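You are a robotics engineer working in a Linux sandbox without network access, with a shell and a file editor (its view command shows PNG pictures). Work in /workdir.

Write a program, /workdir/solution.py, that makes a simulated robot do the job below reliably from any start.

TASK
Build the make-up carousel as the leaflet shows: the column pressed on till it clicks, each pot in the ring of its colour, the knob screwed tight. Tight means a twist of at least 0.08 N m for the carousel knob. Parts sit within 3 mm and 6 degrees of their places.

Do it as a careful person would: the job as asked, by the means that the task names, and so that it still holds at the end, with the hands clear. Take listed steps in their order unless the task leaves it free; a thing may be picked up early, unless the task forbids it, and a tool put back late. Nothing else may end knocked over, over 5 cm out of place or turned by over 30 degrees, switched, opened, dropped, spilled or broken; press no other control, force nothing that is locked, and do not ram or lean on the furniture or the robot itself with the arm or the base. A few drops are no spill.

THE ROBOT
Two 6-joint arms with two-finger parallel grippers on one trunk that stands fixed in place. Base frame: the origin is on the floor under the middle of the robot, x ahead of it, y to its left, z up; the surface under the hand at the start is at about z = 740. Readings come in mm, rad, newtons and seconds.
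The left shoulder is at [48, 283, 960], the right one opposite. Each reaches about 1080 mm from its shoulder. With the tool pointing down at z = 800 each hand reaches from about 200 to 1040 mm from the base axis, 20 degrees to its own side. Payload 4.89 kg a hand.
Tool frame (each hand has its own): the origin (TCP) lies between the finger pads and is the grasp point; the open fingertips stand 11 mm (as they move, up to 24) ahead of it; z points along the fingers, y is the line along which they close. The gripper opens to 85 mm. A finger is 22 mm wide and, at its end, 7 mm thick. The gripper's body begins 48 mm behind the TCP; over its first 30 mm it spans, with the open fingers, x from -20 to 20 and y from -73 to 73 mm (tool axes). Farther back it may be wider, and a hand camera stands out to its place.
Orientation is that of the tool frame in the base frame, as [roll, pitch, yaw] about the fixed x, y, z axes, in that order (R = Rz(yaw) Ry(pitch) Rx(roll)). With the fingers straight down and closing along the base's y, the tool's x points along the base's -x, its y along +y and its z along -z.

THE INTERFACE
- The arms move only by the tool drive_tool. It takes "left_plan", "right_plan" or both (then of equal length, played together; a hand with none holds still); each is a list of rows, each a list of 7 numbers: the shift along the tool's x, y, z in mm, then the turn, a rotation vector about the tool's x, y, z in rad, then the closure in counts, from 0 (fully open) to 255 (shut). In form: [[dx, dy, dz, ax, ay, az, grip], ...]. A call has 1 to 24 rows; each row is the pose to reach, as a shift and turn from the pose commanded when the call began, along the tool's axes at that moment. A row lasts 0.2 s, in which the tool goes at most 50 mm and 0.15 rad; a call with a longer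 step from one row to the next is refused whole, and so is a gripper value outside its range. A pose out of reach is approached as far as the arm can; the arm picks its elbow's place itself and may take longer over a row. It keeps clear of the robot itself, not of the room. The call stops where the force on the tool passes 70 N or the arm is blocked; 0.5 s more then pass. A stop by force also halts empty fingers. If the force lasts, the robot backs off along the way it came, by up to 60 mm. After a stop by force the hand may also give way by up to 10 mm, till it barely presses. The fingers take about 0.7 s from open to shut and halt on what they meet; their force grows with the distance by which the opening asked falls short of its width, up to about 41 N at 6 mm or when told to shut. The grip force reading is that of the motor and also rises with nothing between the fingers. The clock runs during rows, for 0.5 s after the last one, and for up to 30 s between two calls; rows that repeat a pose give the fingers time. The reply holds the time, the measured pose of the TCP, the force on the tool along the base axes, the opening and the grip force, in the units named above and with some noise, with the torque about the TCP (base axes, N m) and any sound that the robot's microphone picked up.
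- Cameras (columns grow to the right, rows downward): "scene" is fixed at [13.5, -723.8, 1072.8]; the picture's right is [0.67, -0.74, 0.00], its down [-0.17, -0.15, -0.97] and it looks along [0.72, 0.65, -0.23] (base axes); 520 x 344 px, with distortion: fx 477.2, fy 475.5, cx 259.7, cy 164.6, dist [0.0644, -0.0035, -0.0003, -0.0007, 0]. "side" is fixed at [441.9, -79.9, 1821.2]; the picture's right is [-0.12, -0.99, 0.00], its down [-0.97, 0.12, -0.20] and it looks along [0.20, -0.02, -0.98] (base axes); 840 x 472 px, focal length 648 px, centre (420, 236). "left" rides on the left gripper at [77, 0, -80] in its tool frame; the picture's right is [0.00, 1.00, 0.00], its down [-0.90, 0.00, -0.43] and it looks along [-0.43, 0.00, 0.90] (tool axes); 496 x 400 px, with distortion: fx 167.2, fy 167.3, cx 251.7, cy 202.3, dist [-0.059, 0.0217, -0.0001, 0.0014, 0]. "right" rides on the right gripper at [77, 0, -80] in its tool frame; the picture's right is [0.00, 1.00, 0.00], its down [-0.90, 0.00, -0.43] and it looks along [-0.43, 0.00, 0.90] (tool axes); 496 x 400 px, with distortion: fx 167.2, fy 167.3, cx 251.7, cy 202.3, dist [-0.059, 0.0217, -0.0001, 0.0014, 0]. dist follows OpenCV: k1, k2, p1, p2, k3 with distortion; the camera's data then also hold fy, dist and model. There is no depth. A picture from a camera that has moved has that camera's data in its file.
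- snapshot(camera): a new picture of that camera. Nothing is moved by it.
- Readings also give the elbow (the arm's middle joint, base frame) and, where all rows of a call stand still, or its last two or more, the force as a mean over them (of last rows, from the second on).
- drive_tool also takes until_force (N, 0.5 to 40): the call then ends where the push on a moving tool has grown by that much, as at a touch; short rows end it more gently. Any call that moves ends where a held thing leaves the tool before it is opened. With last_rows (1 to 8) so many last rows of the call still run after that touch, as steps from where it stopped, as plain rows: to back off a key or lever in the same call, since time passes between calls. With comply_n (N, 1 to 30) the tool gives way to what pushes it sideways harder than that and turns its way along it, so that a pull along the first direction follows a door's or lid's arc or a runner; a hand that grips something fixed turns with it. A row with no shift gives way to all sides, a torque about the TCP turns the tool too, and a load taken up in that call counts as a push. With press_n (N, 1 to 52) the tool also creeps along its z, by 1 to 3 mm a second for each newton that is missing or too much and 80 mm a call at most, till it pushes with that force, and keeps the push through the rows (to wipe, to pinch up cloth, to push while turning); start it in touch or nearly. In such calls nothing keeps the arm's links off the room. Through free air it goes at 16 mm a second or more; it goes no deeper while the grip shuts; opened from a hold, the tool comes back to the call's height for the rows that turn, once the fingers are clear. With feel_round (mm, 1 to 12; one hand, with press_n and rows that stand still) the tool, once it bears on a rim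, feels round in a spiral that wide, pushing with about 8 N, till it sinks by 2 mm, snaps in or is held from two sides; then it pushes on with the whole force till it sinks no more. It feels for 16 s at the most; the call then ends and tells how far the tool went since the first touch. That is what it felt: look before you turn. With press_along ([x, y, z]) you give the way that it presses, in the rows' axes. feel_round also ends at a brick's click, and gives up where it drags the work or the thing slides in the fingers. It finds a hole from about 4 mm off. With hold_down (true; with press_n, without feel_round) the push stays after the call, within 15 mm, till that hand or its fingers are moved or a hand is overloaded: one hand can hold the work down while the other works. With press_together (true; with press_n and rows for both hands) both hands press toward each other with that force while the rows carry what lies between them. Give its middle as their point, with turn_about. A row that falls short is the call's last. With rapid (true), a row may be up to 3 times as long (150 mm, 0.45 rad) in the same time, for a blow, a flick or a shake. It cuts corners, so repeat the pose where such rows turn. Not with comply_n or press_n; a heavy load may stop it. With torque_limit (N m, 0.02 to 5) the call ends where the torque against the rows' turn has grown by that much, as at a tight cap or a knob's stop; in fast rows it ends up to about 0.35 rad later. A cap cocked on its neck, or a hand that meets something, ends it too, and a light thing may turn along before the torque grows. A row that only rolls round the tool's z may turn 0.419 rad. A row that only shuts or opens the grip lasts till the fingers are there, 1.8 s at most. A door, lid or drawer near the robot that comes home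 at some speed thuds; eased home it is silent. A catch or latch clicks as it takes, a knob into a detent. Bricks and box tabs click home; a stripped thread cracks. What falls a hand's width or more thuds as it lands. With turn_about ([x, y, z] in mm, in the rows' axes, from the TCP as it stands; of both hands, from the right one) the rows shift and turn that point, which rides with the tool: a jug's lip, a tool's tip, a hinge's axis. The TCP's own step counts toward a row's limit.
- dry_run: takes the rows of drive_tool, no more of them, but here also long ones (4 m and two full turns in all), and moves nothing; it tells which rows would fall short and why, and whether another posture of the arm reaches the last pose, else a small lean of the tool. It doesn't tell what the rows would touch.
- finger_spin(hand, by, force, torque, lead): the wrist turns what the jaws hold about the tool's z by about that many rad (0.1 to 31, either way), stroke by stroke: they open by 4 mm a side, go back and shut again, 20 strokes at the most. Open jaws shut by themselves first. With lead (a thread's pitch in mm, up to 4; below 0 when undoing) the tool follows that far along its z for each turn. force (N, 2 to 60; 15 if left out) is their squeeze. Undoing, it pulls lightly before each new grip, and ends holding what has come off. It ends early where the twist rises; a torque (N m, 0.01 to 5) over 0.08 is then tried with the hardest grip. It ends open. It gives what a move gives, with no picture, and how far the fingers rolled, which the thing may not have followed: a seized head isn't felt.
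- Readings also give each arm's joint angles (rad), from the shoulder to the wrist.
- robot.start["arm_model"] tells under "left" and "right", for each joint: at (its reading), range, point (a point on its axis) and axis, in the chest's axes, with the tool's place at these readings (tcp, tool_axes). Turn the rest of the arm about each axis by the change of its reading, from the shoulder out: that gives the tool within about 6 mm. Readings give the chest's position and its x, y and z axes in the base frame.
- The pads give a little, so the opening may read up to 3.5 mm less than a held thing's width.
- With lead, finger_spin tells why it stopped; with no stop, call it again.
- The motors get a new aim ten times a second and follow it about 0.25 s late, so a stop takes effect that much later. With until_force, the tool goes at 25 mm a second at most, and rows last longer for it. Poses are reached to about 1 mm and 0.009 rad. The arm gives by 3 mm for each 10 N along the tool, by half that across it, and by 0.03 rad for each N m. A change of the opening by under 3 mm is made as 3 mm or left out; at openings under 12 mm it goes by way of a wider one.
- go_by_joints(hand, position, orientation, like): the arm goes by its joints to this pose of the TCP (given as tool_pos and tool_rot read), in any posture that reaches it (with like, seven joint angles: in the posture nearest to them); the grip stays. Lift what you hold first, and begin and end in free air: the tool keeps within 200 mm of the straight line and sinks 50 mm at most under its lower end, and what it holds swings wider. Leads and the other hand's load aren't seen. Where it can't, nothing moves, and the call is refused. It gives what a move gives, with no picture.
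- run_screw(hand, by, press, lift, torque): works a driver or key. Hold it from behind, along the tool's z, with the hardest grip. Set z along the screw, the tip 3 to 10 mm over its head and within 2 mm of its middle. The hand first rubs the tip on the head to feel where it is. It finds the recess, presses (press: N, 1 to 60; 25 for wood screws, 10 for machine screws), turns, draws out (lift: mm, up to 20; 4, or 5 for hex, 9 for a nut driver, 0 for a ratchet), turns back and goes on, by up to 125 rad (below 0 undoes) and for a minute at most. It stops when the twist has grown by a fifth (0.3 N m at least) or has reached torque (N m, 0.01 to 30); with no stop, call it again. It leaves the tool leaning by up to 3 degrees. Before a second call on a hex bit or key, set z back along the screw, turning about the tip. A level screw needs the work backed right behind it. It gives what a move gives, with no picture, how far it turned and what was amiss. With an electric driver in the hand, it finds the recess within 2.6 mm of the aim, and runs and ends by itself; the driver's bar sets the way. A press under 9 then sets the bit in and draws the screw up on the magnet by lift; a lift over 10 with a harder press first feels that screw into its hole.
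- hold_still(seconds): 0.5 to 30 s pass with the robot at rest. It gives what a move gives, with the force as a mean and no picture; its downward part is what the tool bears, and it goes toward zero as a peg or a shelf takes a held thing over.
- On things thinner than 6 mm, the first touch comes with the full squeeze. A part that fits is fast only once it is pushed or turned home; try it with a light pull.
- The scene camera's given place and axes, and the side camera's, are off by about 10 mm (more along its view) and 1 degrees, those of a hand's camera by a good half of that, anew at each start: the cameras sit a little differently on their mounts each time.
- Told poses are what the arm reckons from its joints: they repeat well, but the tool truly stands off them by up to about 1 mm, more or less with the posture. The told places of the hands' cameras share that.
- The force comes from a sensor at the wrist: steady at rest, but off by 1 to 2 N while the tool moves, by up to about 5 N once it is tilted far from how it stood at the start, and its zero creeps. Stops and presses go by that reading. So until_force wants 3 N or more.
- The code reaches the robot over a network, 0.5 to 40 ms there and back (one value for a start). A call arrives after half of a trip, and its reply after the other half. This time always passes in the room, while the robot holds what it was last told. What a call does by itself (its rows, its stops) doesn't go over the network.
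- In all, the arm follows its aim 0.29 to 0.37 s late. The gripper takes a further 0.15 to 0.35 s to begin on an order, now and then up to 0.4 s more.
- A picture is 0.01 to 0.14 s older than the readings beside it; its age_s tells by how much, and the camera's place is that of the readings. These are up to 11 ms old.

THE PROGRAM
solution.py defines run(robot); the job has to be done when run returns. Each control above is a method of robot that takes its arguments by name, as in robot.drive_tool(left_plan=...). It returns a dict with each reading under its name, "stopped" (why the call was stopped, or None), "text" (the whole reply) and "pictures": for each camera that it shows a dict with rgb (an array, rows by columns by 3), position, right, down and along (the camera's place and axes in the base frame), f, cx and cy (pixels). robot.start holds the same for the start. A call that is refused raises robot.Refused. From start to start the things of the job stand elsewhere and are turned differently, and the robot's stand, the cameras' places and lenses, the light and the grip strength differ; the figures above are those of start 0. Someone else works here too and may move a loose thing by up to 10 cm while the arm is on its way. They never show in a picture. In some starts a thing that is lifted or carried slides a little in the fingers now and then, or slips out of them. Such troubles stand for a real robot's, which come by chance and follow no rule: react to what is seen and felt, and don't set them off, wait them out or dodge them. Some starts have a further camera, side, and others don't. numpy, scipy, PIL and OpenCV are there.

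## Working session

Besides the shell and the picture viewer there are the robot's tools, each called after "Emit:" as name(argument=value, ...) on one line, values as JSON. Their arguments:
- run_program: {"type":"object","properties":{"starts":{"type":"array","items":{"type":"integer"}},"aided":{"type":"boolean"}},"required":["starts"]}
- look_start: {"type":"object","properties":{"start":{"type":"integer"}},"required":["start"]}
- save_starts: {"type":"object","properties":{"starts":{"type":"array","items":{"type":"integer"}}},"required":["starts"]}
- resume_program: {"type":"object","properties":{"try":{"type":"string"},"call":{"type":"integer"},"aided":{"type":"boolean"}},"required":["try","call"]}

Start 0 reads:
time_s: 0.0
left_tool_pos: [586.1, 238.8, 1004.7]
left_tool_rot: [3.142, 0.0, 3.142]
left_contact_force: [0.0, 0.0, 0.0]
left_wrist_torque: [0.0, 0.0, 0.0]
left_opening: 85.1
left_grip_force: 0.2
left_joint angles: [0.089, 0.168, 0.0, 1.747, 1.915, 1.571, 0.089]
left_elbow: [130.0, 407.1, 1378.9]
right_tool_pos: [659.6, -288.2, 1012.7]
right_tool_rot: [-3.141, 0.0, 3.141]
right_contact_force: [0.0, 0.0, 0.0]
right_wrist_torque: [0.0, 0.0, 0.0]
right_opening: 85.1
right_grip_force: 0.0
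right_joint angles: [-0.003, 0.295, 0.0, 1.566, 1.861, 1.571, -0.003]
right_elbow: [183.9, -413.2, 1367.0]
chest position: [0.1, -0.0, 960.1]
chest axes: [[1.0, 0.0, 0.0], [0.0, 1.0, 0.0], [0.0, 0.0, 1.0]]
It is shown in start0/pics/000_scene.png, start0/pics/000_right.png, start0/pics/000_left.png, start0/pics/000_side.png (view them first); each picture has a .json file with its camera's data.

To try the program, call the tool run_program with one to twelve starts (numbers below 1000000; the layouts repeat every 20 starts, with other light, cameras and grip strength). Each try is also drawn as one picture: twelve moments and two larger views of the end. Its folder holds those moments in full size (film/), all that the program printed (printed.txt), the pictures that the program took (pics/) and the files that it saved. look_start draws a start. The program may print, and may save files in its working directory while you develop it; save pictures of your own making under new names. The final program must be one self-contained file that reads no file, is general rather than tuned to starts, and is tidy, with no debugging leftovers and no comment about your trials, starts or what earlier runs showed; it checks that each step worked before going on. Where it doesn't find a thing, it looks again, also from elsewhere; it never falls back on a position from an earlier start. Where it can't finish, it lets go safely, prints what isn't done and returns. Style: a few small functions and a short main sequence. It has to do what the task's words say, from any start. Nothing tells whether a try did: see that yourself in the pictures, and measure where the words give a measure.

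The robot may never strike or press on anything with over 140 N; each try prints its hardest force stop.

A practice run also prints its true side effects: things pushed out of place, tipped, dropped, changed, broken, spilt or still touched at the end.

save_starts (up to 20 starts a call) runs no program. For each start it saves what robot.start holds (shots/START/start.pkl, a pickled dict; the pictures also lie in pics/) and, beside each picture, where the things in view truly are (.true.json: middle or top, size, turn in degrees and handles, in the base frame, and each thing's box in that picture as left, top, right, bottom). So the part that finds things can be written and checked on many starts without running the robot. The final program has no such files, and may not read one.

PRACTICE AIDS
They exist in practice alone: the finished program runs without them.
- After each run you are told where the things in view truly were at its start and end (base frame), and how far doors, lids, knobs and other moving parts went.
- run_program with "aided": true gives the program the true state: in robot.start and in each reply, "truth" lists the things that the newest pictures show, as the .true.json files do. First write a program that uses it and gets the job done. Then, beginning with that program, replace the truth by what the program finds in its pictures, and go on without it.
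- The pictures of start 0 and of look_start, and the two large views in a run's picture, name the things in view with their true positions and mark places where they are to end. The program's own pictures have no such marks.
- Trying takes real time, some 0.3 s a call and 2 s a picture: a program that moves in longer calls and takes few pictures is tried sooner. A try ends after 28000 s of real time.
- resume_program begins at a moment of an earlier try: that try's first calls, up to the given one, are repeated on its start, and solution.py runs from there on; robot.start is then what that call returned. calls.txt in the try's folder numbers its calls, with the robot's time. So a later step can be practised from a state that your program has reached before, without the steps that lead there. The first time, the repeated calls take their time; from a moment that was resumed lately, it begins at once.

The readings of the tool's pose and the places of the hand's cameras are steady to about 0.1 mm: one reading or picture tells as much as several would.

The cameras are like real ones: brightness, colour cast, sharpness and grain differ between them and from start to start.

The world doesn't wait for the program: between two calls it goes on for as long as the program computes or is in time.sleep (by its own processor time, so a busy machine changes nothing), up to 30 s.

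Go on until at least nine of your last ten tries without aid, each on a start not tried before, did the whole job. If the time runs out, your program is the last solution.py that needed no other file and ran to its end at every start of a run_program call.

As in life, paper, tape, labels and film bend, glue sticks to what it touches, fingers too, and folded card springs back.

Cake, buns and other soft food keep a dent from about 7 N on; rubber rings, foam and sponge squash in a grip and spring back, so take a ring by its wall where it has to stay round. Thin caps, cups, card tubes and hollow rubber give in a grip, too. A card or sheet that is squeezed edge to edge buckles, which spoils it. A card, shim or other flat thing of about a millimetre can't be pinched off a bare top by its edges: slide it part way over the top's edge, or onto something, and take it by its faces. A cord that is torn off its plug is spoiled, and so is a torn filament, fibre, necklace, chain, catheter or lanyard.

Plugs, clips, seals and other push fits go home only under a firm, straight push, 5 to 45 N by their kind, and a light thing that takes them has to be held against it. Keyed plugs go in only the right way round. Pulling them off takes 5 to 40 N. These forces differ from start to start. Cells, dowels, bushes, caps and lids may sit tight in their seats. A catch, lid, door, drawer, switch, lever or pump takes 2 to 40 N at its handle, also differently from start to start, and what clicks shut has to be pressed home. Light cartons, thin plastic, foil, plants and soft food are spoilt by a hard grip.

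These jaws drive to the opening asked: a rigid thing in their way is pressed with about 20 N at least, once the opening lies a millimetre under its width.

```bash
cd /workdir; ls -laR . | head -50; for f in start0/pics/*.json; do echo $f; cat $f; echo; done; nproc; python3 --version
```

```text
.:
total 16
drwxr-xr-x  4 agent agent 4096 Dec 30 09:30 .
drwxr-xr-x 22 root  root  4096 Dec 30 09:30 ..
drwxr-xr-x  2 agent agent 4096 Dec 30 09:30 pics
drwxr-xr-x  3 agent agent 4096 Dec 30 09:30 start0

./pics:
total 8
drwxr-xr-x 2 agent agent 4096 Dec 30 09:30 .
drwxr-xr-x 4 agent agent 4096 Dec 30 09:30 ..

./start0:
total 12
drwxr-xr-x 3 agent agent 4096 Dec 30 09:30 .
drwxr-xr-x 4 agent agent 4096 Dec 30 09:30 ..
drwxr-xr-x 2 agent agent 4096 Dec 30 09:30 pics

./start0/pics:
total 1344
drwxr-xr-x 2 agent agent   4096 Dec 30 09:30 .
drwxr-xr-x 3 agent agent   4096 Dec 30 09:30 ..
-rw-r--r-- 1 agent agent    266 Jan  1  1970 000_left.json
-rw-r--r-- 1 agent agent 282473 Jan  1  1970 000_left.png
-rw-r--r-- 1 agent agent    274 Jan  1  1970 000_right.json
-rw-r--r-- 1 agent agent 286986 Jan  1  1970 000_right.png
-rw-r--r-- 1 agent agent    274 Jan  1  1970 000_scene.json
-rw-r--r-- 1 agent agent 239499 Jan  1  1970 000_scene.png
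-rw-r--r-- 1 agent agent    196 Jan  1  1970 000_side.json
-rw-r--r-- 1 agent agent 536187 Jan  1  1970 000_side.png
start0/pics/000_left.json
{"position": [509.3, 237.7, 1084.2], "right": [0.0005, 1.0, -0.0], "down": [0.9028, -0.0004, 0.43], "along": [0.43, -0.0003, -0.9028], "f": 167.2, "cx": 251.7, "cy": 202.3, "fy": 167.3, "dist": [-0.059, 0.0217, -0.0001, 0.0014, 0], "model": "radial", "age_s": 0.044}
start0/pics/000_right.json
{"position": [582.8, -288.7, 1092.4], "right": [0.0016, 1.0, -0.0007], "down": [0.9029, -0.0012, 0.4297], "along": [0.4297, -0.0013, -0.9029], "f": 167.2, "cx": 251.7, "cy": 202.3, "fy": 167.3, "dist": [-0.059, 0.0217, -0.0001, 0.0014, 0], "model": "radial", "age_s": 0.038}
start0/pics/000_scene.json
{"position": [13.5, -723.8, 1072.8], "right": [0.6701, -0.7423, 0.0], "down": [-0.1713, -0.1546, -0.973], "along": [0.7223, 0.652, -0.2307], "f": 477.2, "cx": 259.7, "cy": 164.6, "fy": 475.5, "dist": [0.0644, -0.0035, -0.0003, -0.0007, 0], "model": "radial", "age_s": 0.069}
start0/pics/000_side.json
{"position": [441.9, -79.9, 1821.2], "right": [-0.1188, -0.9929, 0.0], "down": [-0.9722, 0.1164, -0.203], "along": [0.2015, -0.0241, -0.9792], "f": 648.4, "cx": 420.0, "cy": 236.0, "age_s": 0.061}
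2
Python 3.13.15
```

View /workdir/start0/pics/000_scene.png

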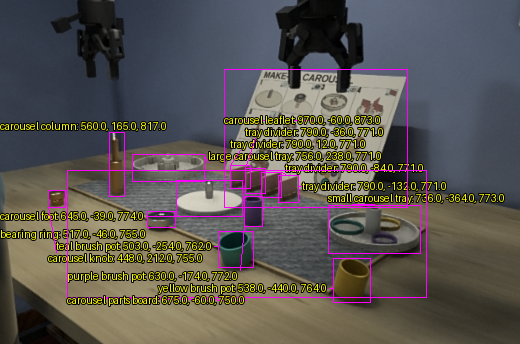

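View /workdir/start0/pics/000_right.png

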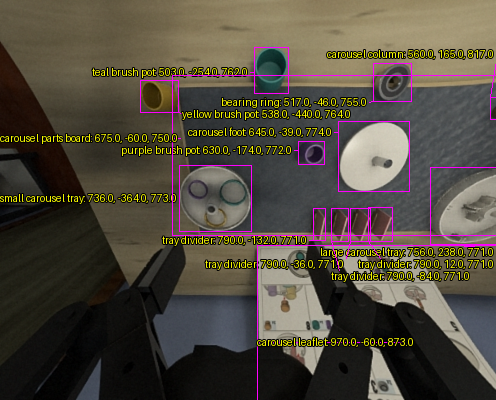

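View /workdir/start0/pics/000_left.png

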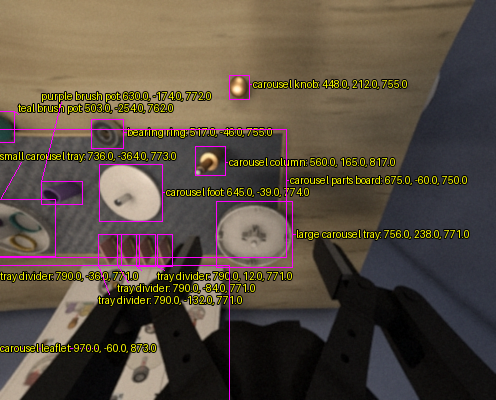

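View /workdir/start0/pics/000_side.png

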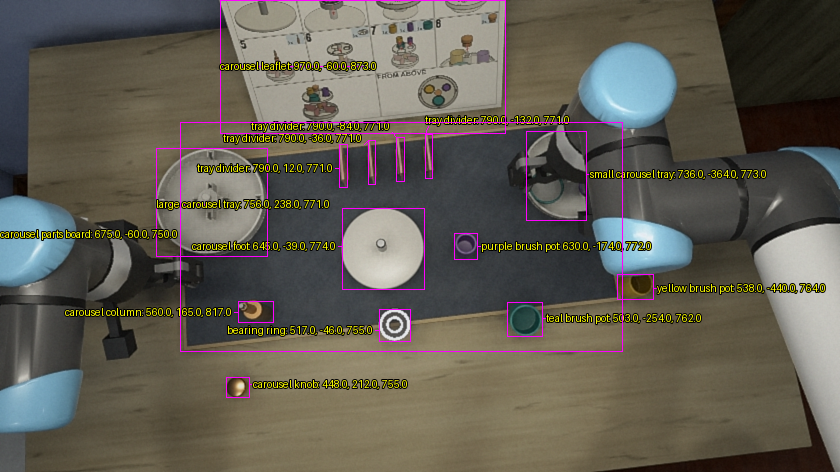

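Emit:
save_starts(starts=[0,1,2,3,4,5,6,7,8,9,10,11,12,13,14,15,16,17,18,19])

```text
shots/0: start.pkl, pics/000_scene.true.json, pics/000_right.true.json, pics/000_left.true.json, pics/000_side.true.json
shots/1: start.pkl, pics/000_scene.true.json, pics/000_right.true.json, pics/000_left.true.json, pics/000_side.true.json
shots/2: start.pkl, pics/000_scene.true.json, pics/000_right.true.json, pics/000_left.true.json, pics/000_side.true.json
shots/3: start.pkl, pics/000_scene.true.json, pics/000_right.true.json, pics/000_left.true.json, pics/000_side.true.json
shots/4: start.pkl, pics/000_scene.true.json, pics/000_right.true.json, pics/000_left.true.json, pics/000_side.true.json
shots/5: start.pkl, pics/000_scene.true.json, pics/000_right.true.json, pics/000_left.true.json, pics/000_side.true.json
shots/6: start.pkl, pics/000_scene.true.json, pics/000_right.true.json, pics/000_left.true.json, pics/000_side.true.json
shots/7: start.pkl, pics/000_scene.true.json, pics/000_right.true.json, pics/000_left.true.json, pics/000_side.true.json
shots/8: start.pkl, pics/000_scene.true.json, pics/000_right.true.json, pics/000_left.true.json, pics/000_side.true.json
shots/9: start.pkl, pics/000_scene.true.json, pics/000_right.true.json, pics/000_left.true.json, pics/000_side.true.json
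shots/10: start.pkl, pics/000_scene.true.json, pics/000_right.true.json, pics/000_left.true.json, pics/000_side.true.json
shots/11: start.pkl, pics/000_scene.true.json, pics/000_right.true.json, pics/000_left.true.json, pics/000_side.true.json
shots/12: start.pkl, pics/000_scene.true.json, pics/000_right.true.json, pics/000_left.true.json, pics/000_side.true.json
shots/13: start.pkl, pics/000_scene.true.json, pics/000_right.true.json, pics/000_left.true.json, pics/000_side.true.json
shots/14: start.pkl, pics/000_scene.true.json, pics/000_right.true.json, pics/000_left.true.json, pics/000_side.true.json
shots/15: start.pkl, pics/000_scene.true.json, pics/000_right.true.json, pics/000_left.true.json, pics/000_side.true.json
shots/16: start.pkl, pics/000_scene.true.json, pics/000_right.true.json, pics/000_left.true.json, pics/000_side.true.json
shots/17: start.pkl, pics/000_scene.true.json, pics/000_right.true.json, pics/000_left.true.json, pics/000_side.true.json
shots/18: start.pkl, pics/000_scene.true.json, pics/000_right.true.json, pics/000_left.true.json, pics/000_side.true.json
shots/19: start.pkl, pics/000_scene.true.json, pics/000_right.true.json, pics/000_left.true.json, pics/000_side.true.json
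```

```bash
cd /workdir; ls -R shots | head -40; cat shots/0/pics/*side*.true.json; free -g; python3 -c "import cv2, numpy, scipy; print(cv2.__version__, numpy.__version__, scipy.__version__)"; pip list 2>/dev/null
```

```text
shots:
0
1
10
11
12
13
14
15
16
17
18
19
2
3
4
5
6
7
8
9

shots/0:
pics
start.pkl

shots/0/pics:
000_left.json
000_left.png
000_left.true.json
000_right.json
000_right.png
000_right.true.json
000_scene.json
000_scene.png
000_scene.true.json
000_side.json
000_side.png
000_side.true.json

{"time_s": 0.0, "things": [{"name": "carousel foot", "centre": [645.0, -39.0, 774.0], "size": [136.0, 136.0, 52.0], "yaw": 16.0, "tilt": 0, "foot_top_z": [748.0, 800.0], "box": [342, 208, 424, 289]}, {"name": "bearing ring", "centre": [517.0, -46.0, 755.0], "size": [50.0, 50.0, 14.0], "yaw": -87.0, "tilt": 0, "foot_top_z": [748.0, 762.0], "box": [379, 309, 410, 341]}, {"name": "large carousel tray", "centre": [756.0, 238.0, 771.0], "size": [180.0, 180.0, 46.0], "yaw": -94.0, "tilt": 0, "foot_top_z": [748.0, 794.0], "box": [156, 148, 267, 256]}, {"name": "tray divider", "centre": [790.0, 12.0, 771.0], "size": [62.0, 4.0, 46.0], "yaw": 0.0, "tilt": 0, "foot_top_z": [748.0, 794.0], "box": [339, 144, 347, 187]}, {"name": "tray divider", "centre": [790.0, -36.0, 771.0], "size": [62.0, 4.0, 46.0], "yaw": 0.0, "tilt": 0, "foot_top_z": [748.0, 794.0], "box": [368, 140, 375, 184]}, {"name": "tray divider", "centre": [790.0, -84.0, 771.0], "size": [62.0, 4.0, 46.0], "yaw": 0.0, "tilt": 0, "foot_top_z": [748.0, 794.0], "box": [396, 137, 404, 181]}, {"name": "tray divider", "centre": [790.0, -132.0, 771.0], "size": [62.0, 4.0, 46.0], "yaw": 0.0, "tilt": 0, "foot_top_z": [748.0, 794.0], "box": [425, 134, 432, 178]}, {"name": "small carousel tray", "centre": [736.0, -364.0, 773.0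], "size": [156.0, 156.0, 50.0], "yaw": -156.0, "tilt": 0, "foot_top_z": [748.0, 798.0], "box": [526, 131, 586, 220]}, {"name": "teal brush pot", "centre": [503.0, -254.0, 762.0], "size": [50.0, 50.0, 34.0], "yaw": 121.0, "tilt": 15, "foot_top_z": [737.0, 788.0], "box": [507, 302, 542, 336]}, {"name": "purple brush pot", "centre": [630.0, -174.0, 772.0], "size": [34.0, 34.0, 48.0], "yaw": -93.0, "tilt": 0, "foot_top_z": [748.0, 796.0], "box": [454, 233, 477, 259]}, {"name": "yellow brush pot", "centre": [538.0, -440.0, 764.0], "size": [42.0, 42.0, 40.0], "yaw": 99.0, "tilt": 13, "foot_top_z": [739.0, 789.0], "box": [617, 274, 653, 299]}, {"name": "carousel column", "centre": [560.0, 165.0, 817.0], "size": [28.0, 28.0, 138.0], "yaw": -90.0, "tilt": 0, "foot_top_z": [748.0, 886.0], "box": [238, 301, 273, 322]}, {"name": "carousel knob", "centre": [448.0, 212.0, 755.0], "size": [32.0, 32.0, 31.0], "yaw": 122.0, "tilt": 0, "foot_top_z": [740.0, 771.0], "box": [226, 377, 249, 397]}, {"name": "carousel parts board", "centre": [675.0, -60.0, 750.0], "size": [720.0, 320.0, 20.0], "yaw": -90.0, "tilt": 0, "foot_top_z": [740.0, 760.0], "box": [180, 122, 622, 351]}, {"name": "carousel leaflet", "centre": [970.0, -60.0, 873.0], "size": [420.0, 193.0, 265.0], "yaw": -90.0, "tilt": 0, "foot_top_z": [740.0, 1005.0], "box": [220, 0, 505, 133]}]}               total        used        free      shared  buff/cache   available
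Mem:               3           0           3           0           0           3
Swap:              0           0           0
4.12.0 2.3.5 1.16.1
```

```bash
cd /workdir; cat > show_truth.py <<'E'
import json,glob,pickle
for s in range(20):
    T={}
    for c in ['scene','side','left','right']:
        try: t=json.load(open(f'shots/{s}/pics/000_{c}.true.json'))
        except: continue
        for th in t['things']:
            T[(th['name'],tuple(th['centre']))]=th
    st=pickle.load(open(f'shots/{s}/start.pkl','rb'))
    print('START',s,list(st['pictures']),st['left_tool_pos'],st['right_tool_pos'],st['chest position'])
    for k in sorted(T):
        th=T[k]; print('   ',th['name'],th['centre'],th['size'],th['yaw'],th['tilt'],th['foot_top_z'],{a:b for a,b in th.items() if a not in('name','centre','size','yaw','tilt','foot_top_z','box')} or '')
E
python3 show_truth.py | head -170; python3 -c "
import pickle
st=pickle.load(open('shots/0/start.pkl','rb'))
for k,v in st.items():
    if k!='pictures': print(k,v)
print({k:v for k,v in st['pictures']['left'].items() if k!='rgb'})"
```

```text
START 0 ['scene', 'right', 'left', 'side'] [586.1, 238.8, 1004.7] [659.6, -288.2, 1012.7] [0.1, -0.0, 960.1]
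    bearing ring [517.0, -46.0, 755.0] [50.0, 50.0, 14.0] -87.0 0 [748.0, 762.0] 
    carousel column [560.0, 165.0, 817.0] [28.0, 28.0, 138.0] -90.0 0 [748.0, 886.0] 
    carousel foot [645.0, -39.0, 774.0] [136.0, 136.0, 52.0] 16.0 0 [748.0, 800.0] 
    carousel knob [448.0, 212.0, 755.0] [32.0, 32.0, 31.0] 122.0 0 [740.0, 771.0] 
    carousel leaflet [970.0, -60.0, 873.0] [420.0, 193.0, 265.0] -90.0 0 [740.0, 1005.0] 
    carousel parts board [675.0, -60.0, 750.0] [720.0, 320.0, 20.0] -90.0 0 [740.0, 760.0] 
    large carousel tray [756.0, 238.0, 771.0] [180.0, 180.0, 46.0] -94.0 0 [748.0, 794.0] 
    purple brush pot [630.0, -174.0, 772.0] [34.0, 34.0, 48.0] -93.0 0 [748.0, 796.0] 
    small carousel tray [736.0, -364.0, 773.0] [156.0, 156.0, 50.0] -156.0 0 [748.0, 798.0] 
    teal brush pot [503.0, -254.0, 762.0] [50.0, 50.0, 34.0] 121.0 15 [737.0, 788.0] 
    tray divider [790.0, -132.0, 771.0] [62.0, 4.0, 46.0] 0.0 0 [748.0, 794.0] 
    tray divider [790.0, -84.0, 771.0] [62.0, 4.0, 46.0] 0.0 0 [748.0, 794.0] 
    tray divider [790.0, -36.0, 771.0] [62.0, 4.0, 46.0] 0.0 0 [748.0, 794.0] 
    tray divider [790.0, 12.0, 771.0] [62.0, 4.0, 46.0] 0.0 0 [748.0, 794.0] 
    yellow brush pot [538.0, -440.0, 764.0] [42.0, 42.0, 40.0] 99.0 13 [739.0, 789.0] 
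START 1 ['scene', 'right', 'left', 'side'] [641.6, 139.4, 1043.0] [541.1, -318.6, 1096.6] [-0.0, 0.2, 960.0]
    bearing ring [560.0, 90.0, 755.0] [50.0, 50.0, 14.0] -90.0 0 [748.0, 762.0] 
    carousel column [560.0, 165.0, 817.0] [28.0, 28.0, 138.0] -90.0 0 [748.0, 886.0] 
    carousel foot [606.0, -62.0, 774.0] [136.0, 136.0, 52.0] 81.0 0 [748.0, 800.0] 
    carousel knob [388.0, 225.0, 755.0] [32.0, 32.0, 31.0] -31.0 0 [740.0, 771.0] 
    carousel leaflet [970.0, -60.0, 873.0] [420.0, 193.0, 265.0] -90.0 0 [740.0, 1005.0] 
    carousel parts board [675.0, -60.0, 750.0] [720.0, 320.0, 20.0] -90.0 0 [740.0, 760.0] 
    large carousel tray [726.0, 218.0, 771.0] [180.0, 180.0, 46.0] 60.0 0 [748.0, 794.0] 
    purple brush pot [661.0, -462.0, 757.0] [34.0, 34.0, 48.0] 7.0 90 [737.0, 777.0] 
    small carousel tray [670.0, -301.0, 773.0] [156.0, 156.0, 50.0] -7.0 0 [748.0, 798.0] 
    teal brush pot [537.0, -245.0, 765.0] [50.0, 50.0, 34.0] -70.0 0 [748.0, 782.0] 
    tray divider [790.0, -132.0, 771.0] [62.0, 4.0, 46.0] 0.0 0 [748.0, 794.0] 
    tray divider [790.0, -84.0, 771.0] [62.0, 4.0, 46.0] 0.0 0 [748.0, 794.0] 
    tray divider [790.0, -36.0, 771.0] [62.0, 4.0, 46.0] 0.0 0 [748.0, 794.0] 
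    tray divider [790.0, 12.0, 771.0] [62.0, 4.0, 46.0] 0.0 0 [748.0, 794.0] 
    yellow brush pot [475.0, -434.0, 760.0] [42.0, 42.0, 40.0] 86.0 0 [740.0, 780.0] 
START 2 ['scene', 'right', 'left', 'side'] [553.3, 89.2, 1023.7] [515.7, -378.5, 1016.6] [-0.1, 0.1, 960.0]
    bearing ring [747.0, -171.0, 755.0] [50.0, 50.0, 14.0] -80.0 0 [748.0, 762.0] 
    carousel column [660.0, 65.0, 817.0] [28.0, 28.0, 138.0] -90.0 0 [748.0, 886.0] 
    carousel foot [630.0, -194.0, 774.0] [136.0, 136.0, 52.0] -93.0 0 [748.0, 800.0] 
    carousel knob [538.0, 170.0, 755.0] [32.0, 32.0, 31.0] -138.0 0 [740.0, 771.0] 
    carousel parts board [775.0, -160.0, 750.0] [720.0, 320.0, 20.0] -90.0 0 [740.0, 760.0] 
    large carousel tray [811.0, 170.0, 771.0] [180.0, 180.0, 46.0] -167.0 0 [748.0, 794.0] 
    purple brush pot [629.0, -376.0, 772.0] [34.0, 34.0, 48.0] 10.0 0 [748.0, 796.0] 
    small carousel tray [831.0, -443.0, 773.0] [156.0, 156.0, 50.0] -127.0 0 [748.0, 798.0] 
    teal brush pot [670.0, -310.0, 765.0] [50.0, 50.0, 34.0] -90.0 0 [748.0, 782.0] 
    tray divider [890.0, -232.0, 771.0] [62.0, 4.0, 46.0] 0.0 0 [748.0, 794.0] 
    tray divider [890.0, -184.0, 771.0] [62.0, 4.0, 46.0] 0.0 0 [748.0, 794.0] 
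    tray divider [890.0, -136.0, 771.0] [62.0, 4.0, 46.0] 0.0 0 [748.0, 794.0] 
    tray divider [890.0, -88.0, 771.0] [62.0, 4.0, 46.0] 0.0 0 [748.0, 794.0] 
    yellow brush pot [673.0, -535.0, 765.0] [42.0, 42.0, 40.0] 105.0 16 [738.0, 791.0] 
START 3 ['scene', 'right', 'left', 'side'] [587.1, 121.9, 1014.0] [579.8, -371.0, 1016.4] [0.0, -0.1, 960.0]
    bearing ring [546.0, 6.0, 755.0] [50.0, 50.0, 14.0] 10.0 0 [748.0, 762.0] 
    carousel column [560.0, 65.0, 817.0] [28.0, 28.0, 138.0] -90.0 0 [748.0, 886.0] 
    carousel foot [592.0, -174.0, 774.0] [136.0, 136.0, 52.0] 25.0 0 [748.0, 800.0] 
    carousel knob [532.0, 180.0, 763.0] [32.0, 32.0, 31.0] 37.0 0 [748.0, 779.0] 
    carousel parts board [675.0, -160.0, 750.0] [720.0, 320.0, 20.0] -90.0 0 [740.0, 760.0] 
    large carousel tray [730.0, 120.0, 771.0] [180.0, 180.0, 46.0] -177.0 0 [748.0, 794.0] 
    purple brush pot [567.0, -301.0, 772.0] [34.0, 34.0, 48.0] -105.0 0 [748.0, 796.0] 
    small carousel tray [735.0, -385.0, 773.0] [156.0, 156.0, 50.0] -90.0 0 [748.0, 798.0] 
    teal brush pot [687.0, -531.0, 763.0] [50.0, 50.0, 34.0] -54.0 15 [737.0, 788.0] 
    tray divider [790.0, -232.0, 771.0] [62.0, 4.0, 46.0] 0.0 0 [748.0, 794.0] 
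    tray divider [790.0, -184.0, 771.0] [62.0, 4.0, 46.0] 0.0 0 [748.0, 794.0] 
    tray divider [790.0, -136.0, 771.0] [62.0, 4.0, 46.0] 0.0 0 [748.0, 794.0] 
    tray divider [790.0, -88.0, 771.0] [62.0, 4.0, 46.0] 0.0 0 [748.0, 794.0] 
    yellow brush pot [499.0, -475.0, 764.0] [42.0, 42.0, 40.0] -143.0 15 [737.0, 791.0] 
START 4 ['scene', 'right', 'left', 'side'] [667.4, 236.0, 995.1] [604.4, -321.8, 1050.8] [-0.1, -0.1, 960.0]
    bearing ring [585.0, 84.0, 755.0] [50.0, 50.0, 14.0] -133.0 0 [748.0, 762.0] 
    carousel column [615.0, 160.0, 817.0] [28.0, 28.0, 138.0] -91.0 0 [748.0, 886.0] 
    carousel foot [603.0, -85.0, 774.0] [136.0, 136.0, 52.0] 177.0 0 [748.0, 800.0] 
    carousel knob [556.0, 281.0, 755.0] [32.0, 32.0, 31.0] -59.0 0 [740.0, 771.0] 
    carousel parts board [725.0, -68.0, 750.0] [720.0, 320.0, 20.0] -91.0 0 [740.0, 760.0] 
    large carousel tray [791.0, 185.0, 771.0] [180.0, 180.0, 46.0] -92.0 0 [748.0, 794.0] 
    purple brush pot [571.0, -259.0, 772.0] [34.0, 34.0, 48.0] 111.0 0 [748.0, 796.0] 
    small carousel tray [780.0, -294.0, 773.0] [156.0, 156.0, 50.0] -91.0 0 [748.0, 798.0] 
    teal brush pot [662.0, -237.0, 765.0] [50.0, 50.0, 34.0] 79.0 0 [748.0, 782.0] 
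    tray divider [838.0, -142.0, 771.0] [62.0, 4.0, 46.0] -1.0 0 [748.0, 794.0] 
    tray divider [839.0, -94.0, 771.0] [62.0, 4.0, 46.0] -1.0 0 [748.0, 794.0] 
    tray divider [840.0, -46.0, 771.0] [62.0, 4.0, 46.0] -1.0 0 [748.0, 794.0] 
    tray divider [841.0, 2.0, 771.0] [62.0, 4.0, 46.0] -1.0 0 [748.0, 794.0] 
    yellow brush pot [638.0, -417.0, 768.0] [42.0, 42.0, 40.0] -55.0 0 [748.0, 788.0] 
START 5 ['scene', 'right', 'left', 'side'] [541.9, 143.7, 1047.7] [640.1, -358.5, 1025.9] [-0.0, 0.2, 960.0]
    bearing ring [552.0, 89.0, 755.0] [50.0, 50.0, 14.0] -89.0 0 [748.0, 762.0] 
    carousel column [550.0, 164.0, 817.0] [28.0, 28.0, 138.0] -89.0 0 [748.0, 886.0] 
    carousel foot [541.0, -79.0, 774.0] [136.0, 136.0, 52.0] -22.0 0 [748.0, 800.0] 
    carousel knob [448.0, 254.0, 755.0] [32.0, 32.0, 31.0] 52.0 0 [740.0, 771.0] 
    carousel parts board [670.0, -58.0, 750.0] [720.0, 320.0, 20.0] -89.0 0 [740.0, 760.0] 
    large carousel tray [705.0, 177.0, 771.0] [180.0, 180.0, 46.0] -89.0 0 [748.0, 794.0] 
    purple brush pot [615.0, -252.0, 772.0] [34.0, 34.0, 48.0] 38.0 0 [748.0, 796.0] 
    small carousel tray [691.0, -405.0, 773.0] [156.0, 156.0, 50.0] -122.0 0 [748.0, 798.0] 
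    teal brush pot [523.0, -223.0, 765.0] [50.0, 50.0, 34.0] 29.0 0 [748.0, 782.0] 
    tray divider [783.0, 16.0, 771.0] [62.0, 4.0, 46.0] 1.0 0 [748.0, 794.0] 
    tray divider [784.0, -32.0, 771.0] [62.0, 4.0, 46.0] 1.0 0 [748.0, 794.0] 
    tray divider [785.0, -80.0, 771.0] [62.0, 4.0, 46.0] 1.0 0 [748.0, 794.0] 
    tray divider [786.0, -128.0, 771.0] [62.0, 4.0, 46.0] 1.0 0 [748.0, 794.0] 
    yellow brush pot [505.0, -417.0, 765.0] [42.0, 42.0, 40.0] 29.0 18 [737.0, 793.0] 
START 6 ['scene', 'right', 'left', 'side'] [567.1, 261.9, 1029.0] [581.0, -280.7, 1038.7] [-0.2, -0.1, 959.9]
    bearing ring [501.0, 140.0, 755.0] [50.0, 50.0, 14.0] -87.0 0 [748.0, 762.0] 
    carousel column [497.0, 214.0, 817.0] [28.0, 28.0, 138.0] -87.0 0 [748.0, 886.0] 
    carousel foot [593.0, -89.0, 774.0] [136.0, 136.0, 52.0] 180.0 0 [748.0, 800.0] 
    carousel knob [519.0, 349.0, 763.0] [32.0, 32.0, 31.0] -137.0 0 [748.0, 779.0] 
    carousel parts board [623.0, -5.0, 750.0] [720.0, 320.0, 20.0] -87.0 0 [740.0, 760.0] 
    large carousel tray [652.0, 232.0, 771.0] [180.0, 180.0, 46.0] -87.0 0 [748.0, 794.0] 
    purple brush pot [428.0, -146.0, 757.0] [34.0, 34.0, 48.0] -89.0 90 [737.0, 777.0] 
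    small carousel tray [660.0, -307.0, 773.0] [156.0, 156.0, 50.0] -165.0 0 [748.0, 798.0] 
    teal brush pot [461.0, -225.0, 762.0] [50.0, 50.0, 34.0] -158.0 14 [738.0, 786.0] 
    tray divider [735.0, 73.0, 771.0] [62.0, 4.0, 46.0] 3.0 0 [748.0, 794.0] 
    tray divider [737.0, 25.0, 771.0] [62.0, 4.0, 46.0] 3.0 0 [748.0, 794.0] 
    tray divider [739.0, -23.0, 771.0] [62.0, 4.0, 46.0] 3.0 0 [748.0, 794.0] 
    tray divider [742.0, -71.0, 771.0] [62.0, 4.0, 46.0] 3.0 0 [748.0, 794.0] 
    yellow brush pot [481.0, -332.0, 768.0] [42.0, 42.0, 40.0] -76.0 0 [748.0, 788.0] 
START 7 ['scene', 'right', 'left', 'side'] [550.8, 105.6, 1057.4] [615.2, -460.2, 1045.0] [-0.1, 0.1, 960.1]
    bearing ring [513.0, 16.0, 755.0] [50.0, 50.0, 14.0] -89.0 0 [748.0, 762.0] 
    carousel column [512.0, 91.0, 817.0] [28.0, 28.0, 138.0] -89.0 0 [748.0, 886.0] 
    carousel foot [472.0, -108.0, 774.0] [136.0, 136.0, 52.0] -11.0 0 [748.0, 800.0] 
    carousel knob [381.0, 156.0, 755.0] [32.0, 32.0, 31.0] 51.0 0 [740.0, 771.0] 
    carousel parts board [630.0, -132.0, 750.0] [720.0, 320.0, 20.0] -89.0 0 [740.0, 760.0] 
    large carousel tray [684.0, 114.0, 771.0] [180.0, 180.0, 46.0] 158.0 0 [748.0, 794.0] 
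    purple brush pot [591.0, -194.0, 772.0] [34.0, 34.0, 48.0] 104.0 0 [748.0, 796.0] 
    small carousel tray [699.0, -376.0, 773.0] [156.0, 156.0, 50.0] 82.0 0 [748.0, 798.0] 
    teal brush pot [485.0, -280.0, 765.0] [50.0, 50.0, 34.0] 28.0 0 [748.0, 782.0] 
    tray divider [744.0, -58.0, 771.0] [62.0, 4.0, 46.0] 1.0 0 [748.0, 794.0] 
    tray divider [745.0, -106.0, 771.0] [62.0, 4.0, 46.0] 1.0 0 [748.0, 794.0] 
    tray divider [746.0, -202.0, 771.0] [62.0, 4.0, 46.0] 1.0 0 [748.0, 794.0] 
    tray divider [746.0, -154.0, 771.0] [62.0, 4.0, 46.0] 1.0 0 [748.0, 794.0] 
    yellow brush pot [534.0, -476.0, 768.0] [42.0, 42.0, 40.0] -140.0 0 [748.0, 788.0] 
START 8 ['scene', 'right', 'left', 'side'] [596.0, 282.5, 1056.4] [543.6, -137.0, 1001.2] [-0.3, -0.3, 960.0]
    bearing ring [515.0, 173.0, 755.0] [50.0, 50.0, 14.0] 8.0 0 [748.0, 762.0] 
    carousel column [510.0, 265.0, 817.0] [28.0, 28.0, 138.0] -90.0 0 [748.0, 886.0] 
    carousel foot [573.0, 58.0, 774.0] [136.0, 136.0, 52.0] 87.0 0 [748.0, 800.0] 
    carousel knob [485.0, 453.0, 755.0] [32.0, 32.0, 31.0] -38.0 180 [740.0, 771.0] 
    carousel leaflet [920.0, 40.0, 873.0] [420.0, 193.0, 265.0] -90.0 0 [740.0, 1005.0] 
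    carousel parts board [625.0, 40.0, 750.0] [720.0, 320.0, 20.0] -90.0 0 [740.0, 760.0] 
    large carousel tray [643.0, 385.0, 771.0] [180.0, 180.0, 46.0] -83.0 0 [748.0, 794.0] 
    purple brush pot [485.0, -189.0, 772.0] [34.0, 34.0, 48.0] -161.0 0 [748.0, 796.0] 
    small carousel tray [671.0, -197.0, 773.0] [156.0, 156.0, 50.0] -166.0 0 [748.0, 798.0] 
    teal brush pot [508.0, -75.0, 765.0] [50.0, 50.0, 34.0] 168.0 0 [748.0, 782.0] 
    tray divider [740.0, -32.0, 771.0] [62.0, 4.0, 46.0] 0.0 0 [748.0, 794.0] 
    tray divider [740.0, 16.0, 771.0] [62.0, 4.0, 46.0] 0.0 0 [748.0, 794.0] 
    tray divider [740.0, 64.0, 771.0] [62.0, 4.0, 46.0] 0.0 0 [748.0, 794.0] 
    tray divider [740.0, 112.0, 771.0] [62.0, 4.0, 46.0] 0.0 0 [748.0, 794.0] 
    yellow brush pot [405.0, -228.0, 760.0] [42.0, 42.0, 40.0] 141.0 0 [740.0, 780.0] 
START 9 ['scene', 'right', 'left', 'side'] [529.8, 182.0, 1014.6] [542.5, -284.9, 1028.7] [0.0, 0.0, 959.8]
    bearing ring [517.0, -94.0, 755.0] [50.0, 50.0, 14.0] -72.0 0 [748.0, 762.0] 
    carousel column [560.0, 165.0, 817.0] [28.0, 28.0, 138.0] -90.0 0 [748.0, 886.0] 
    carousel foot [635.0, -60.0, 774.0] [136.0, 136.0, 52.0] -90.0 0 [748.0, 800.0] 
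    carousel knob [522.0, 265.0, 763.0] [32.0, 32.0, 31.0] -18.0 0 [748.0, 779.0] 
    carousel parts board [675.0, -60.0, 750.0] [720.0, 320.0, 20.0] -90.0 0 [740.0, 760.0] 
    large carousel tray [727.0, 264.0, 771.0] [180.0, 180.0, 46.0] -96.0 0 [748.0, 794.0] 
    purple brush pot [631.0, -166.0, 772.0] [34.0, 34.0, 48.0] 55.0 0 [748.0, 796.0] 
    small carousel tray [704.0, -360.0, 773.0] [156.0, 156.0, 50.0] 108.0 0 [748.0, 798.0] 
    teal brush pot [504.0, -223.0, 763.0] [50.0, 50.0, 34.0] 42.0 15 [737.0, 788.0] 
    tray divider [790.0, -132.0, 771.0] [62.0, 4.0, 46.0] 0.0 0 [748.0, 794.0] 
    tray divider [790.0, -84.0, 771.0] [62.0, 4.0, 46.0] 0.0 0 [748.0, 794.0] 
    tray divider [790.0, -36.0, 771.0] [62.0, 4.0, 46.0] 0.0 0 [748.0, 794.0] 
    tray divider [790.0, 12.0, 771.0] [62.0, 4.0, 46.0] 0.0 0 [748.0, 794.0] 
    yellow brush pot [471.0, -348.0, 760.0] [42.0, 42.0, 40.0] 73.0 0 [740.0, 780.0] 
START 10 ['scene', 'right', 'left', 'side'] [570.7, 235.8, 1083.0] [569.2, -231.9, 1014.3] [-0.2, 0.2, 959.9]
    bearing ring [678.0, -180.0, 755.0] [50.0, 50.0, 14.0] -81.0 0 [748.0, 762.0] 
    carousel column [604.0, 164.0, 817.0] [28.0, 28.0, 138.0] -89.0 0 [748.0, 886.0] 
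    carousel foot [682.0, -60.0, 774.0] [136.0, 136.0, 52.0] -89.0 0 [748.0, 800.0] 
    carousel knob [578.0, 216.0, 763.0] [32.0, 32.0, 31.0] -4.0 0 [748.0, 779.0] 
    carousel parts board [722.0, -59.0, 750.0] [720.0, 320.0, 20.0] -89.0 0 [740.0, 760.0] 
    large carousel tray [758.0, 253.0, 771.0] [180.0, 180.0, 46.0] 117.0 0 [748.0, 794.0] 
    purple brush pot [654.0, -259.0, 772.0] [34.0, 34.0, 48.0] 151.0 0 [748.0, 796.0] 
    small carousel tray [813.0, -306.0, 773.0] [156.0, 156.0, 50.0] -171.0 0 [748.0, 798.0] 
    teal brush pot [554.0, -166.0, 763.0] [50.0, 50.0, 34.0] 50.0 16 [737.0, 789.0] 
    tray divider [836.0, 14.0, 771.0] [62.0, 4.0, 46.0] 1.0 0 [748.0, 794.0] 
    tray divider [837.0, -82.0, 771.0] [62.0, 4.0, 46.0] 1.0 0 [748.0, 794.0] 
    tray divider [837.0, -34.0, 771.0] [62.0, 4.0, 46.0] 1.0 0 [748.0, 794.0] 
    tray divider [838.0, -130.0, 771.0] [62.0, 4.0, 46.0] 1.0 0 [748.0, 794.0] 
    yellow brush pot [632.0, -438.0, 764.0] [42.0, 42.0, 40.0] 22.0 14 [738.0, 790.0] 
START 11 ['scene', 'right', 'left', 'side'] [517.6, 215.1, 1080.1] [619.6, -339.3, 1001.4] [0.0, -0.0, 959.9]
    bearing ring [562.0, 25.0, 754.0] [50.0, 50.0, 14.0] 138.0 18 [737.0, 772.0] 
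stopped None
text time_s: 0.0
left_tool_pos: [586.1, 238.8, 1004.7]
left_tool_rot: [3.142, 0.0, 3.142]
left_contact_force: [0.0, 0.0, 0.0]
left_wrist_torque: [0.0, 0.0, 0.0]
left_opening: 85.1
left_grip_force: 0.2
left_joint angles: [0.089, 0.168, 0.0, 1.747, 1.915, 1.571, 0.089]
left_elbow: [130.0, 407.1, 1378.9]
right_tool_pos: [659.6, -288.2, 1012.7]
right_tool_rot: [-3.141, 0.0, 3.141]
right_contact_force: [0.0, 0.0, 0.0]
right_wrist_torque: [0.0, 0.0, 0.0]
right_opening: 85.1
right_grip_force: 0.0
right_joint angles: [-0.003, 0.295, 0.0, 1.566, 1.861, 1.571, -0.003]
right_elbow: [183.9, -413.2, 1367.0]
chest position: [0.1, -0.0, 960.1]
chest axes: [[1.0, 0.0, 0.0], [0.0, 1.0, 0.0], [0.0, 0.0, 1.0]]
time_s 0.0
left_tool_pos [586.1, 238.8, 1004.7]
left_tool_rot [3.142, 0.0, 3.142]
left_contact_force [0.0, 0.0, 0.0]
left_wrist_torque [0.0, 0.0, 0.0]
left_opening 85.1
left_grip_force 0.2
left_joint angles [0.089, 0.168, 0.0, 1.747, 1.915, 1.571, 0.089]
left_elbow [130.0, 407.1, 1378.9]
right_tool_pos [659.6, -288.2, 1012.7]
right_tool_rot [-3.141, 0.0, 3.141]
right_contact_force [0.0, 0.0, 0.0]
right_wrist_torque [0.0, 0.0, 0.0]
right_opening 85.1
right_grip_force 0.0
right_joint angles [-0.003, 0.295, 0.0, 1.566, 1.861, 1.571, -0.003]
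right_elbow [183.9, -413.2, 1367.0]
chest position [0.1, -0.0, 960.1]
chest axes [[1.0, 0.0, 0.0], [0.0, 1.0, 0.0], [0.0, 0.0, 1.0]]
arm_model {'left': {'at': [0.08849, 0.1679, 0.0, 1.7469, 1.91498, 1.5708, 0.08901], 'range': [[-2.96706, 2.96706], [-1.65806, 1.95477], [0.0, 0.0], [0.03491, 2.86234], [-1.15192, 4.76475], [-2.96706, 2.96706], [-3.05433, 3.05433]], 'point': [[60.0, 420.0, 0.0], [47.8, 282.5, 0.0], [47.8, 282.5, 0.0], [130.1, 406.7, 419.0], [497.7, 374.1, 286.8], [486.5, 247.6, 286.8], [586.1, 238.8, 186.8]], 'axis': [[0.0, 0.0, -1.0], [0.0884, 0.9961, 0.0], [0.0, 0.0, 0.0], [0.0884, 0.9961, 0.0], [-0.0884, -0.9961, 0.0], [0.9961, -0.0884, 0.0002], [-0.0002, 0.0, 1.0]], 'slides': [False, False, False, False, False, False, False], 'tcp': [586.1, 238.8, 44.8], 'tool_axes': [[-1.0, -0.0005, -0.0002], [-0.0005, 1.0, 0.0], [0.0002, 0.0, -1.0]]}, 'right': {'at': [-0.00349, 0.29496, 0.0, 1.56521, 1.86, 1.57132, -0.00279], 'range': [[-2.96706, 2.96706], [-1.65806, 1.95477], [0.0, 0.0], [0.03491, 2.86234], [-1.15192, 4.76475], [-2.96706, 2.96706], [-3.05433, 3.05433]], 'point': [[60.0, -420.0, 0.0], [60.5, -282.0, 0.0], [60.5, -282.0, 0.0], [183.6, -413.4, 406.6], [559.3, -414.7, 294.8], [559.7, -287.7, 294.8], [659.7, -288.1, 194.8]], 'axis': [[0.0, 0.0, 1.0], [0.0034, 1.0, 0.0], [0.0, 0.0, 0.0], [0.0034, 1.0, 0.0], [-0.0034, -1.0, 0.0], [-1.0, 0.0034, 0.0001], [-0.0001, -0.0006, -1.0]], 'slides': [False, False, False, False, False, False, False], 'tcp': [659.7, -288.2, 52.7], 'tool_axes': [[-1.0, 0.0006, 0.0001], [0.0006, 1.0, -0.0006], [-0.0001, -0.0006, -1.0]]}}
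{'position': array([ 509.3,  237.7, 1084.2]), 'right': array([ 5.e-04,  1.e+00, -0.e+00]), 'down': array([ 9.028e-01, -4.000e-04,  4.300e-01]), 'along': array([ 4.300e-01, -3.000e-04, -9.028e-01]), 'f': 167.2, 'cx': 251.7, 'cy': 202.3, 'fy': 167.3, 'dist': array([-0.059 ,  0.0217, -0.0001,  0.0014,  0.    ]), 'model': 'radial', 'age_s': 0.044}Traceback (most recent call last):
  File "/workdir/show_truth.py", line 12, in <module>
    th=T[k]; print('   ',th['name'],th['centre'],th['size'],th['yaw'],th['tilt'],th['foot_top_z'],{a:b for a,b in th.items() if a not in('name','centre','size','yaw','tilt','foot_top_z','box')} or '')
             ~~~~~^^^^^^^^^^^^^^^^^^^^^^^^^^^^^^^^^^^^^^^^^^^^^^^^^^^^^^^^^^^^^^^^^^^^^^^^^^^^^^^^^^^^^^^^^^^^^^^^^^^^^^^^^^^^^^^^^^^^^^^^^^^^^^^^^^^^^^^^^^^^^^^^^^^^^^^^^^^^^^^^^^^^^^^^^^^^^^^^^^^^^^
BrokenPipeError: [Errno 32] Broken pipe
```

```bash
cd /workdir; cat > show_truth2.py <<'E'
import json,glob,pickle
for s in range(20):
    T={}
    for c in ['scene','side','left','right']:
        try: t=json.load(open(f'shots/{s}/pics/000_{c}.true.json'))
        except: continue
        for th in t['things']:
            T[(th['name'],tuple(th['centre']))]=th
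    st=pickle.load(open(f'shots/{s}/start.pkl','rb'))
    o=[]
    for k in sorted(T):
        th=T[k]
        if 'divider' in th['name'] or 'leaf' in th['name']: 
            if th['tilt']==0: continue
        n=th['name'].replace('carousel ','').replace(' brush pot','').replace('parts ','')
        c=th['centre']
        o.append(f"{n}({c[0]:.0f},{c[1]:.0f},{c[2]:.0f}"+(f" T{th['tilt']}" if th['tilt'] else '')+")")
    print(s,' '.join(o))
E
python3 show_truth2.py
python3 - <<'E'
from PIL import Image
ims=[Image.open(f'/workdir/shots/{s}/pics/000_side.png') for s in (0,1,8)]
im=ims[0].crop((200,0,530,140)).resize((1650,700),Image.BICUBIC); im.save('/workdir/v.png')
E
```

```text
0 bearing ring(517,-46,755) column(560,165,817) foot(645,-39,774) knob(448,212,755) board(675,-60,750) large tray(756,238,771) purple(630,-174,772) small tray(736,-364,773) teal(503,-254,762 T15) yellow(538,-440,764 T13)
1 bearing ring(560,90,755) column(560,165,817) foot(606,-62,774) knob(388,225,755) board(675,-60,750) large tray(726,218,771) purple(661,-462,757 T90) small tray(670,-301,773) teal(537,-245,765) yellow(475,-434,760)
2 bearing ring(747,-171,755) column(660,65,817) foot(630,-194,774) knob(538,170,755) board(775,-160,750) large tray(811,170,771) purple(629,-376,772) small tray(831,-443,773) teal(670,-310,765) yellow(673,-535,765 T16)
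3 bearing ring(546,6,755) column(560,65,817) foot(592,-174,774) knob(532,180,763) board(675,-160,750) large tray(730,120,771) purple(567,-301,772) small tray(735,-385,773) teal(687,-531,763 T15) yellow(499,-475,764 T15)
4 bearing ring(585,84,755) column(615,160,817) foot(603,-85,774) knob(556,281,755) board(725,-68,750) large tray(791,185,771) purple(571,-259,772) small tray(780,-294,773) teal(662,-237,765) yellow(638,-417,768)
5 bearing ring(552,89,755) column(550,164,817) foot(541,-79,774) knob(448,254,755) board(670,-58,750) large tray(705,177,771) purple(615,-252,772) small tray(691,-405,773) teal(523,-223,765) yellow(505,-417,765 T18)
6 bearing ring(501,140,755) column(497,214,817) foot(593,-89,774) knob(519,349,763) board(623,-5,750) large tray(652,232,771) purple(428,-146,757 T90) small tray(660,-307,773) teal(461,-225,762 T14) yellow(481,-332,768)
7 bearing ring(513,16,755) column(512,91,817) foot(472,-108,774) knob(381,156,755) board(630,-132,750) large tray(684,114,771) purple(591,-194,772) small tray(699,-376,773) teal(485,-280,765) yellow(534,-476,768)
8 bearing ring(515,173,755) column(510,265,817) foot(573,58,774) knob(485,453,755 T180) board(625,40,750) large tray(643,385,771) purple(485,-189,772) small tray(671,-197,773) teal(508,-75,765) yellow(405,-228,760)
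9 bearing ring(517,-94,755) column(560,165,817) foot(635,-60,774) knob(522,265,763) board(675,-60,750) large tray(727,264,771) purple(631,-166,772) small tray(704,-360,773) teal(504,-223,763 T15) yellow(471,-348,760)
10 bearing ring(678,-180,755) column(604,164,817) foot(682,-60,774) knob(578,216,763) board(722,-59,750) large tray(758,253,771) purple(654,-259,772) small tray(813,-306,773) teal(554,-166,763 T16) yellow(632,-438,764 T14)
11 bearing ring(562,25,754 T18) column(610,215,817) foot(697,-46,774) knob(513,267,755) board(725,-10,750) large tray(782,217,771) purple(672,-160,772) small tray(783,-326,773) teal(567,-177,765) yellow(465,-290,760)
12 bearing ring(649,109,755) column(573,190,817) foot(615,-10,774) knob(533,307,763) board(686,-36,750) large tray(709,293,771) purple(578,-267,772) small tray(748,-286,773) teal(549,-196,765) yellow(584,-381,768)
13 bearing ring(510,90,755) column(510,165,817) foot(483,-65,774) knob(484,357,755 T180) board(625,-60,750) large tray(664,234,771) purple(563,-292,772) small tray(709,-280,773) teal(520,-210,765) yellow(590,-410,768)
14 bearing ring(552,37,755) column(549,112,817) foot(569,-114,774) knob(550,241,763) board(672,-108,750) large tray(708,164,771) purple(651,-449,772) small tray(741,-331,773) teal(533,-282,765) yellow(509,-385,765 T17)
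15 bearing ring(560,140,755) column(560,215,817) foot(551,-24,774) knob(454,294,755) board(675,-10,750) large tray(725,257,771) purple(570,-242,772) small tray(758,-291,773) teal(581,-167,765) yellow(619,-323,768)
16 bearing ring(622,-199,755 T19) column(668,57,817) foot(744,-168,774) knob(647,110,763) large tray(823,106,771) purple(819,-517,772) small tray(846,-392,773) teal(680,-336,765) yellow(714,-423,768)
17 bearing ring(669,109,755) column(670,184,817) foot(686,-63,774) knob(573,348,755) board(783,-43,750) large tray(846,224,771) purple(676,-274,772) small tray(840,-336,773) teal(614,-201,764 T18) yellow(629,-352,768)
18 bearing ring(529,83,755) column(560,165,817) foot(576,-68,774) knob(575,270,763) board(675,-60,750) large tray(715,175,771) purple(546,-294,772) small tray(735,-285,773) teal(592,-232,765) yellow(595,-442,760)
19 bearing ring(559,18,755) column(530,130,817) foot(506,-107,774) knob(494,189,763) board(646,-95,750) large tray(693,195,771) purple(541,-327,772) small tray(693,-382,773) teal(487,-262,765) yellow(345,-404,760)
```

View /workdir/v.png

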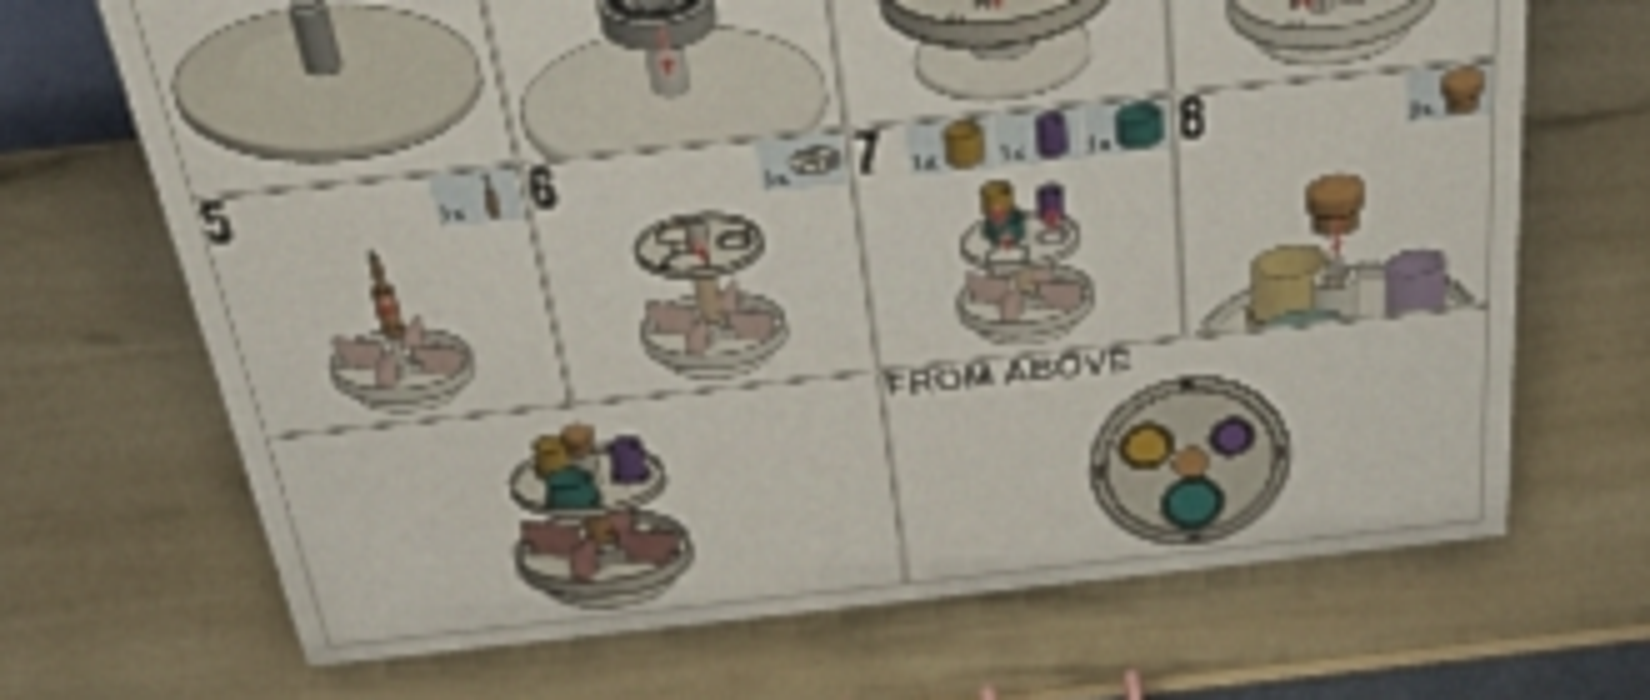

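```bash
cd /workdir; python3 - <<'E'
from PIL import Image
for name,ss in (('a',range(0,6)),('b',range(6,12))):
    W=Image.new('RGB',(840*2,472*3))
    for i,s in enumerate(ss):
        W.paste(Image.open(f'/workdir/shots/{s}/pics/000_side.png'),((i%2)*840,(i//2)*472))
    W.save(f'v{name}.png')
E
```

```text
(no output)
```

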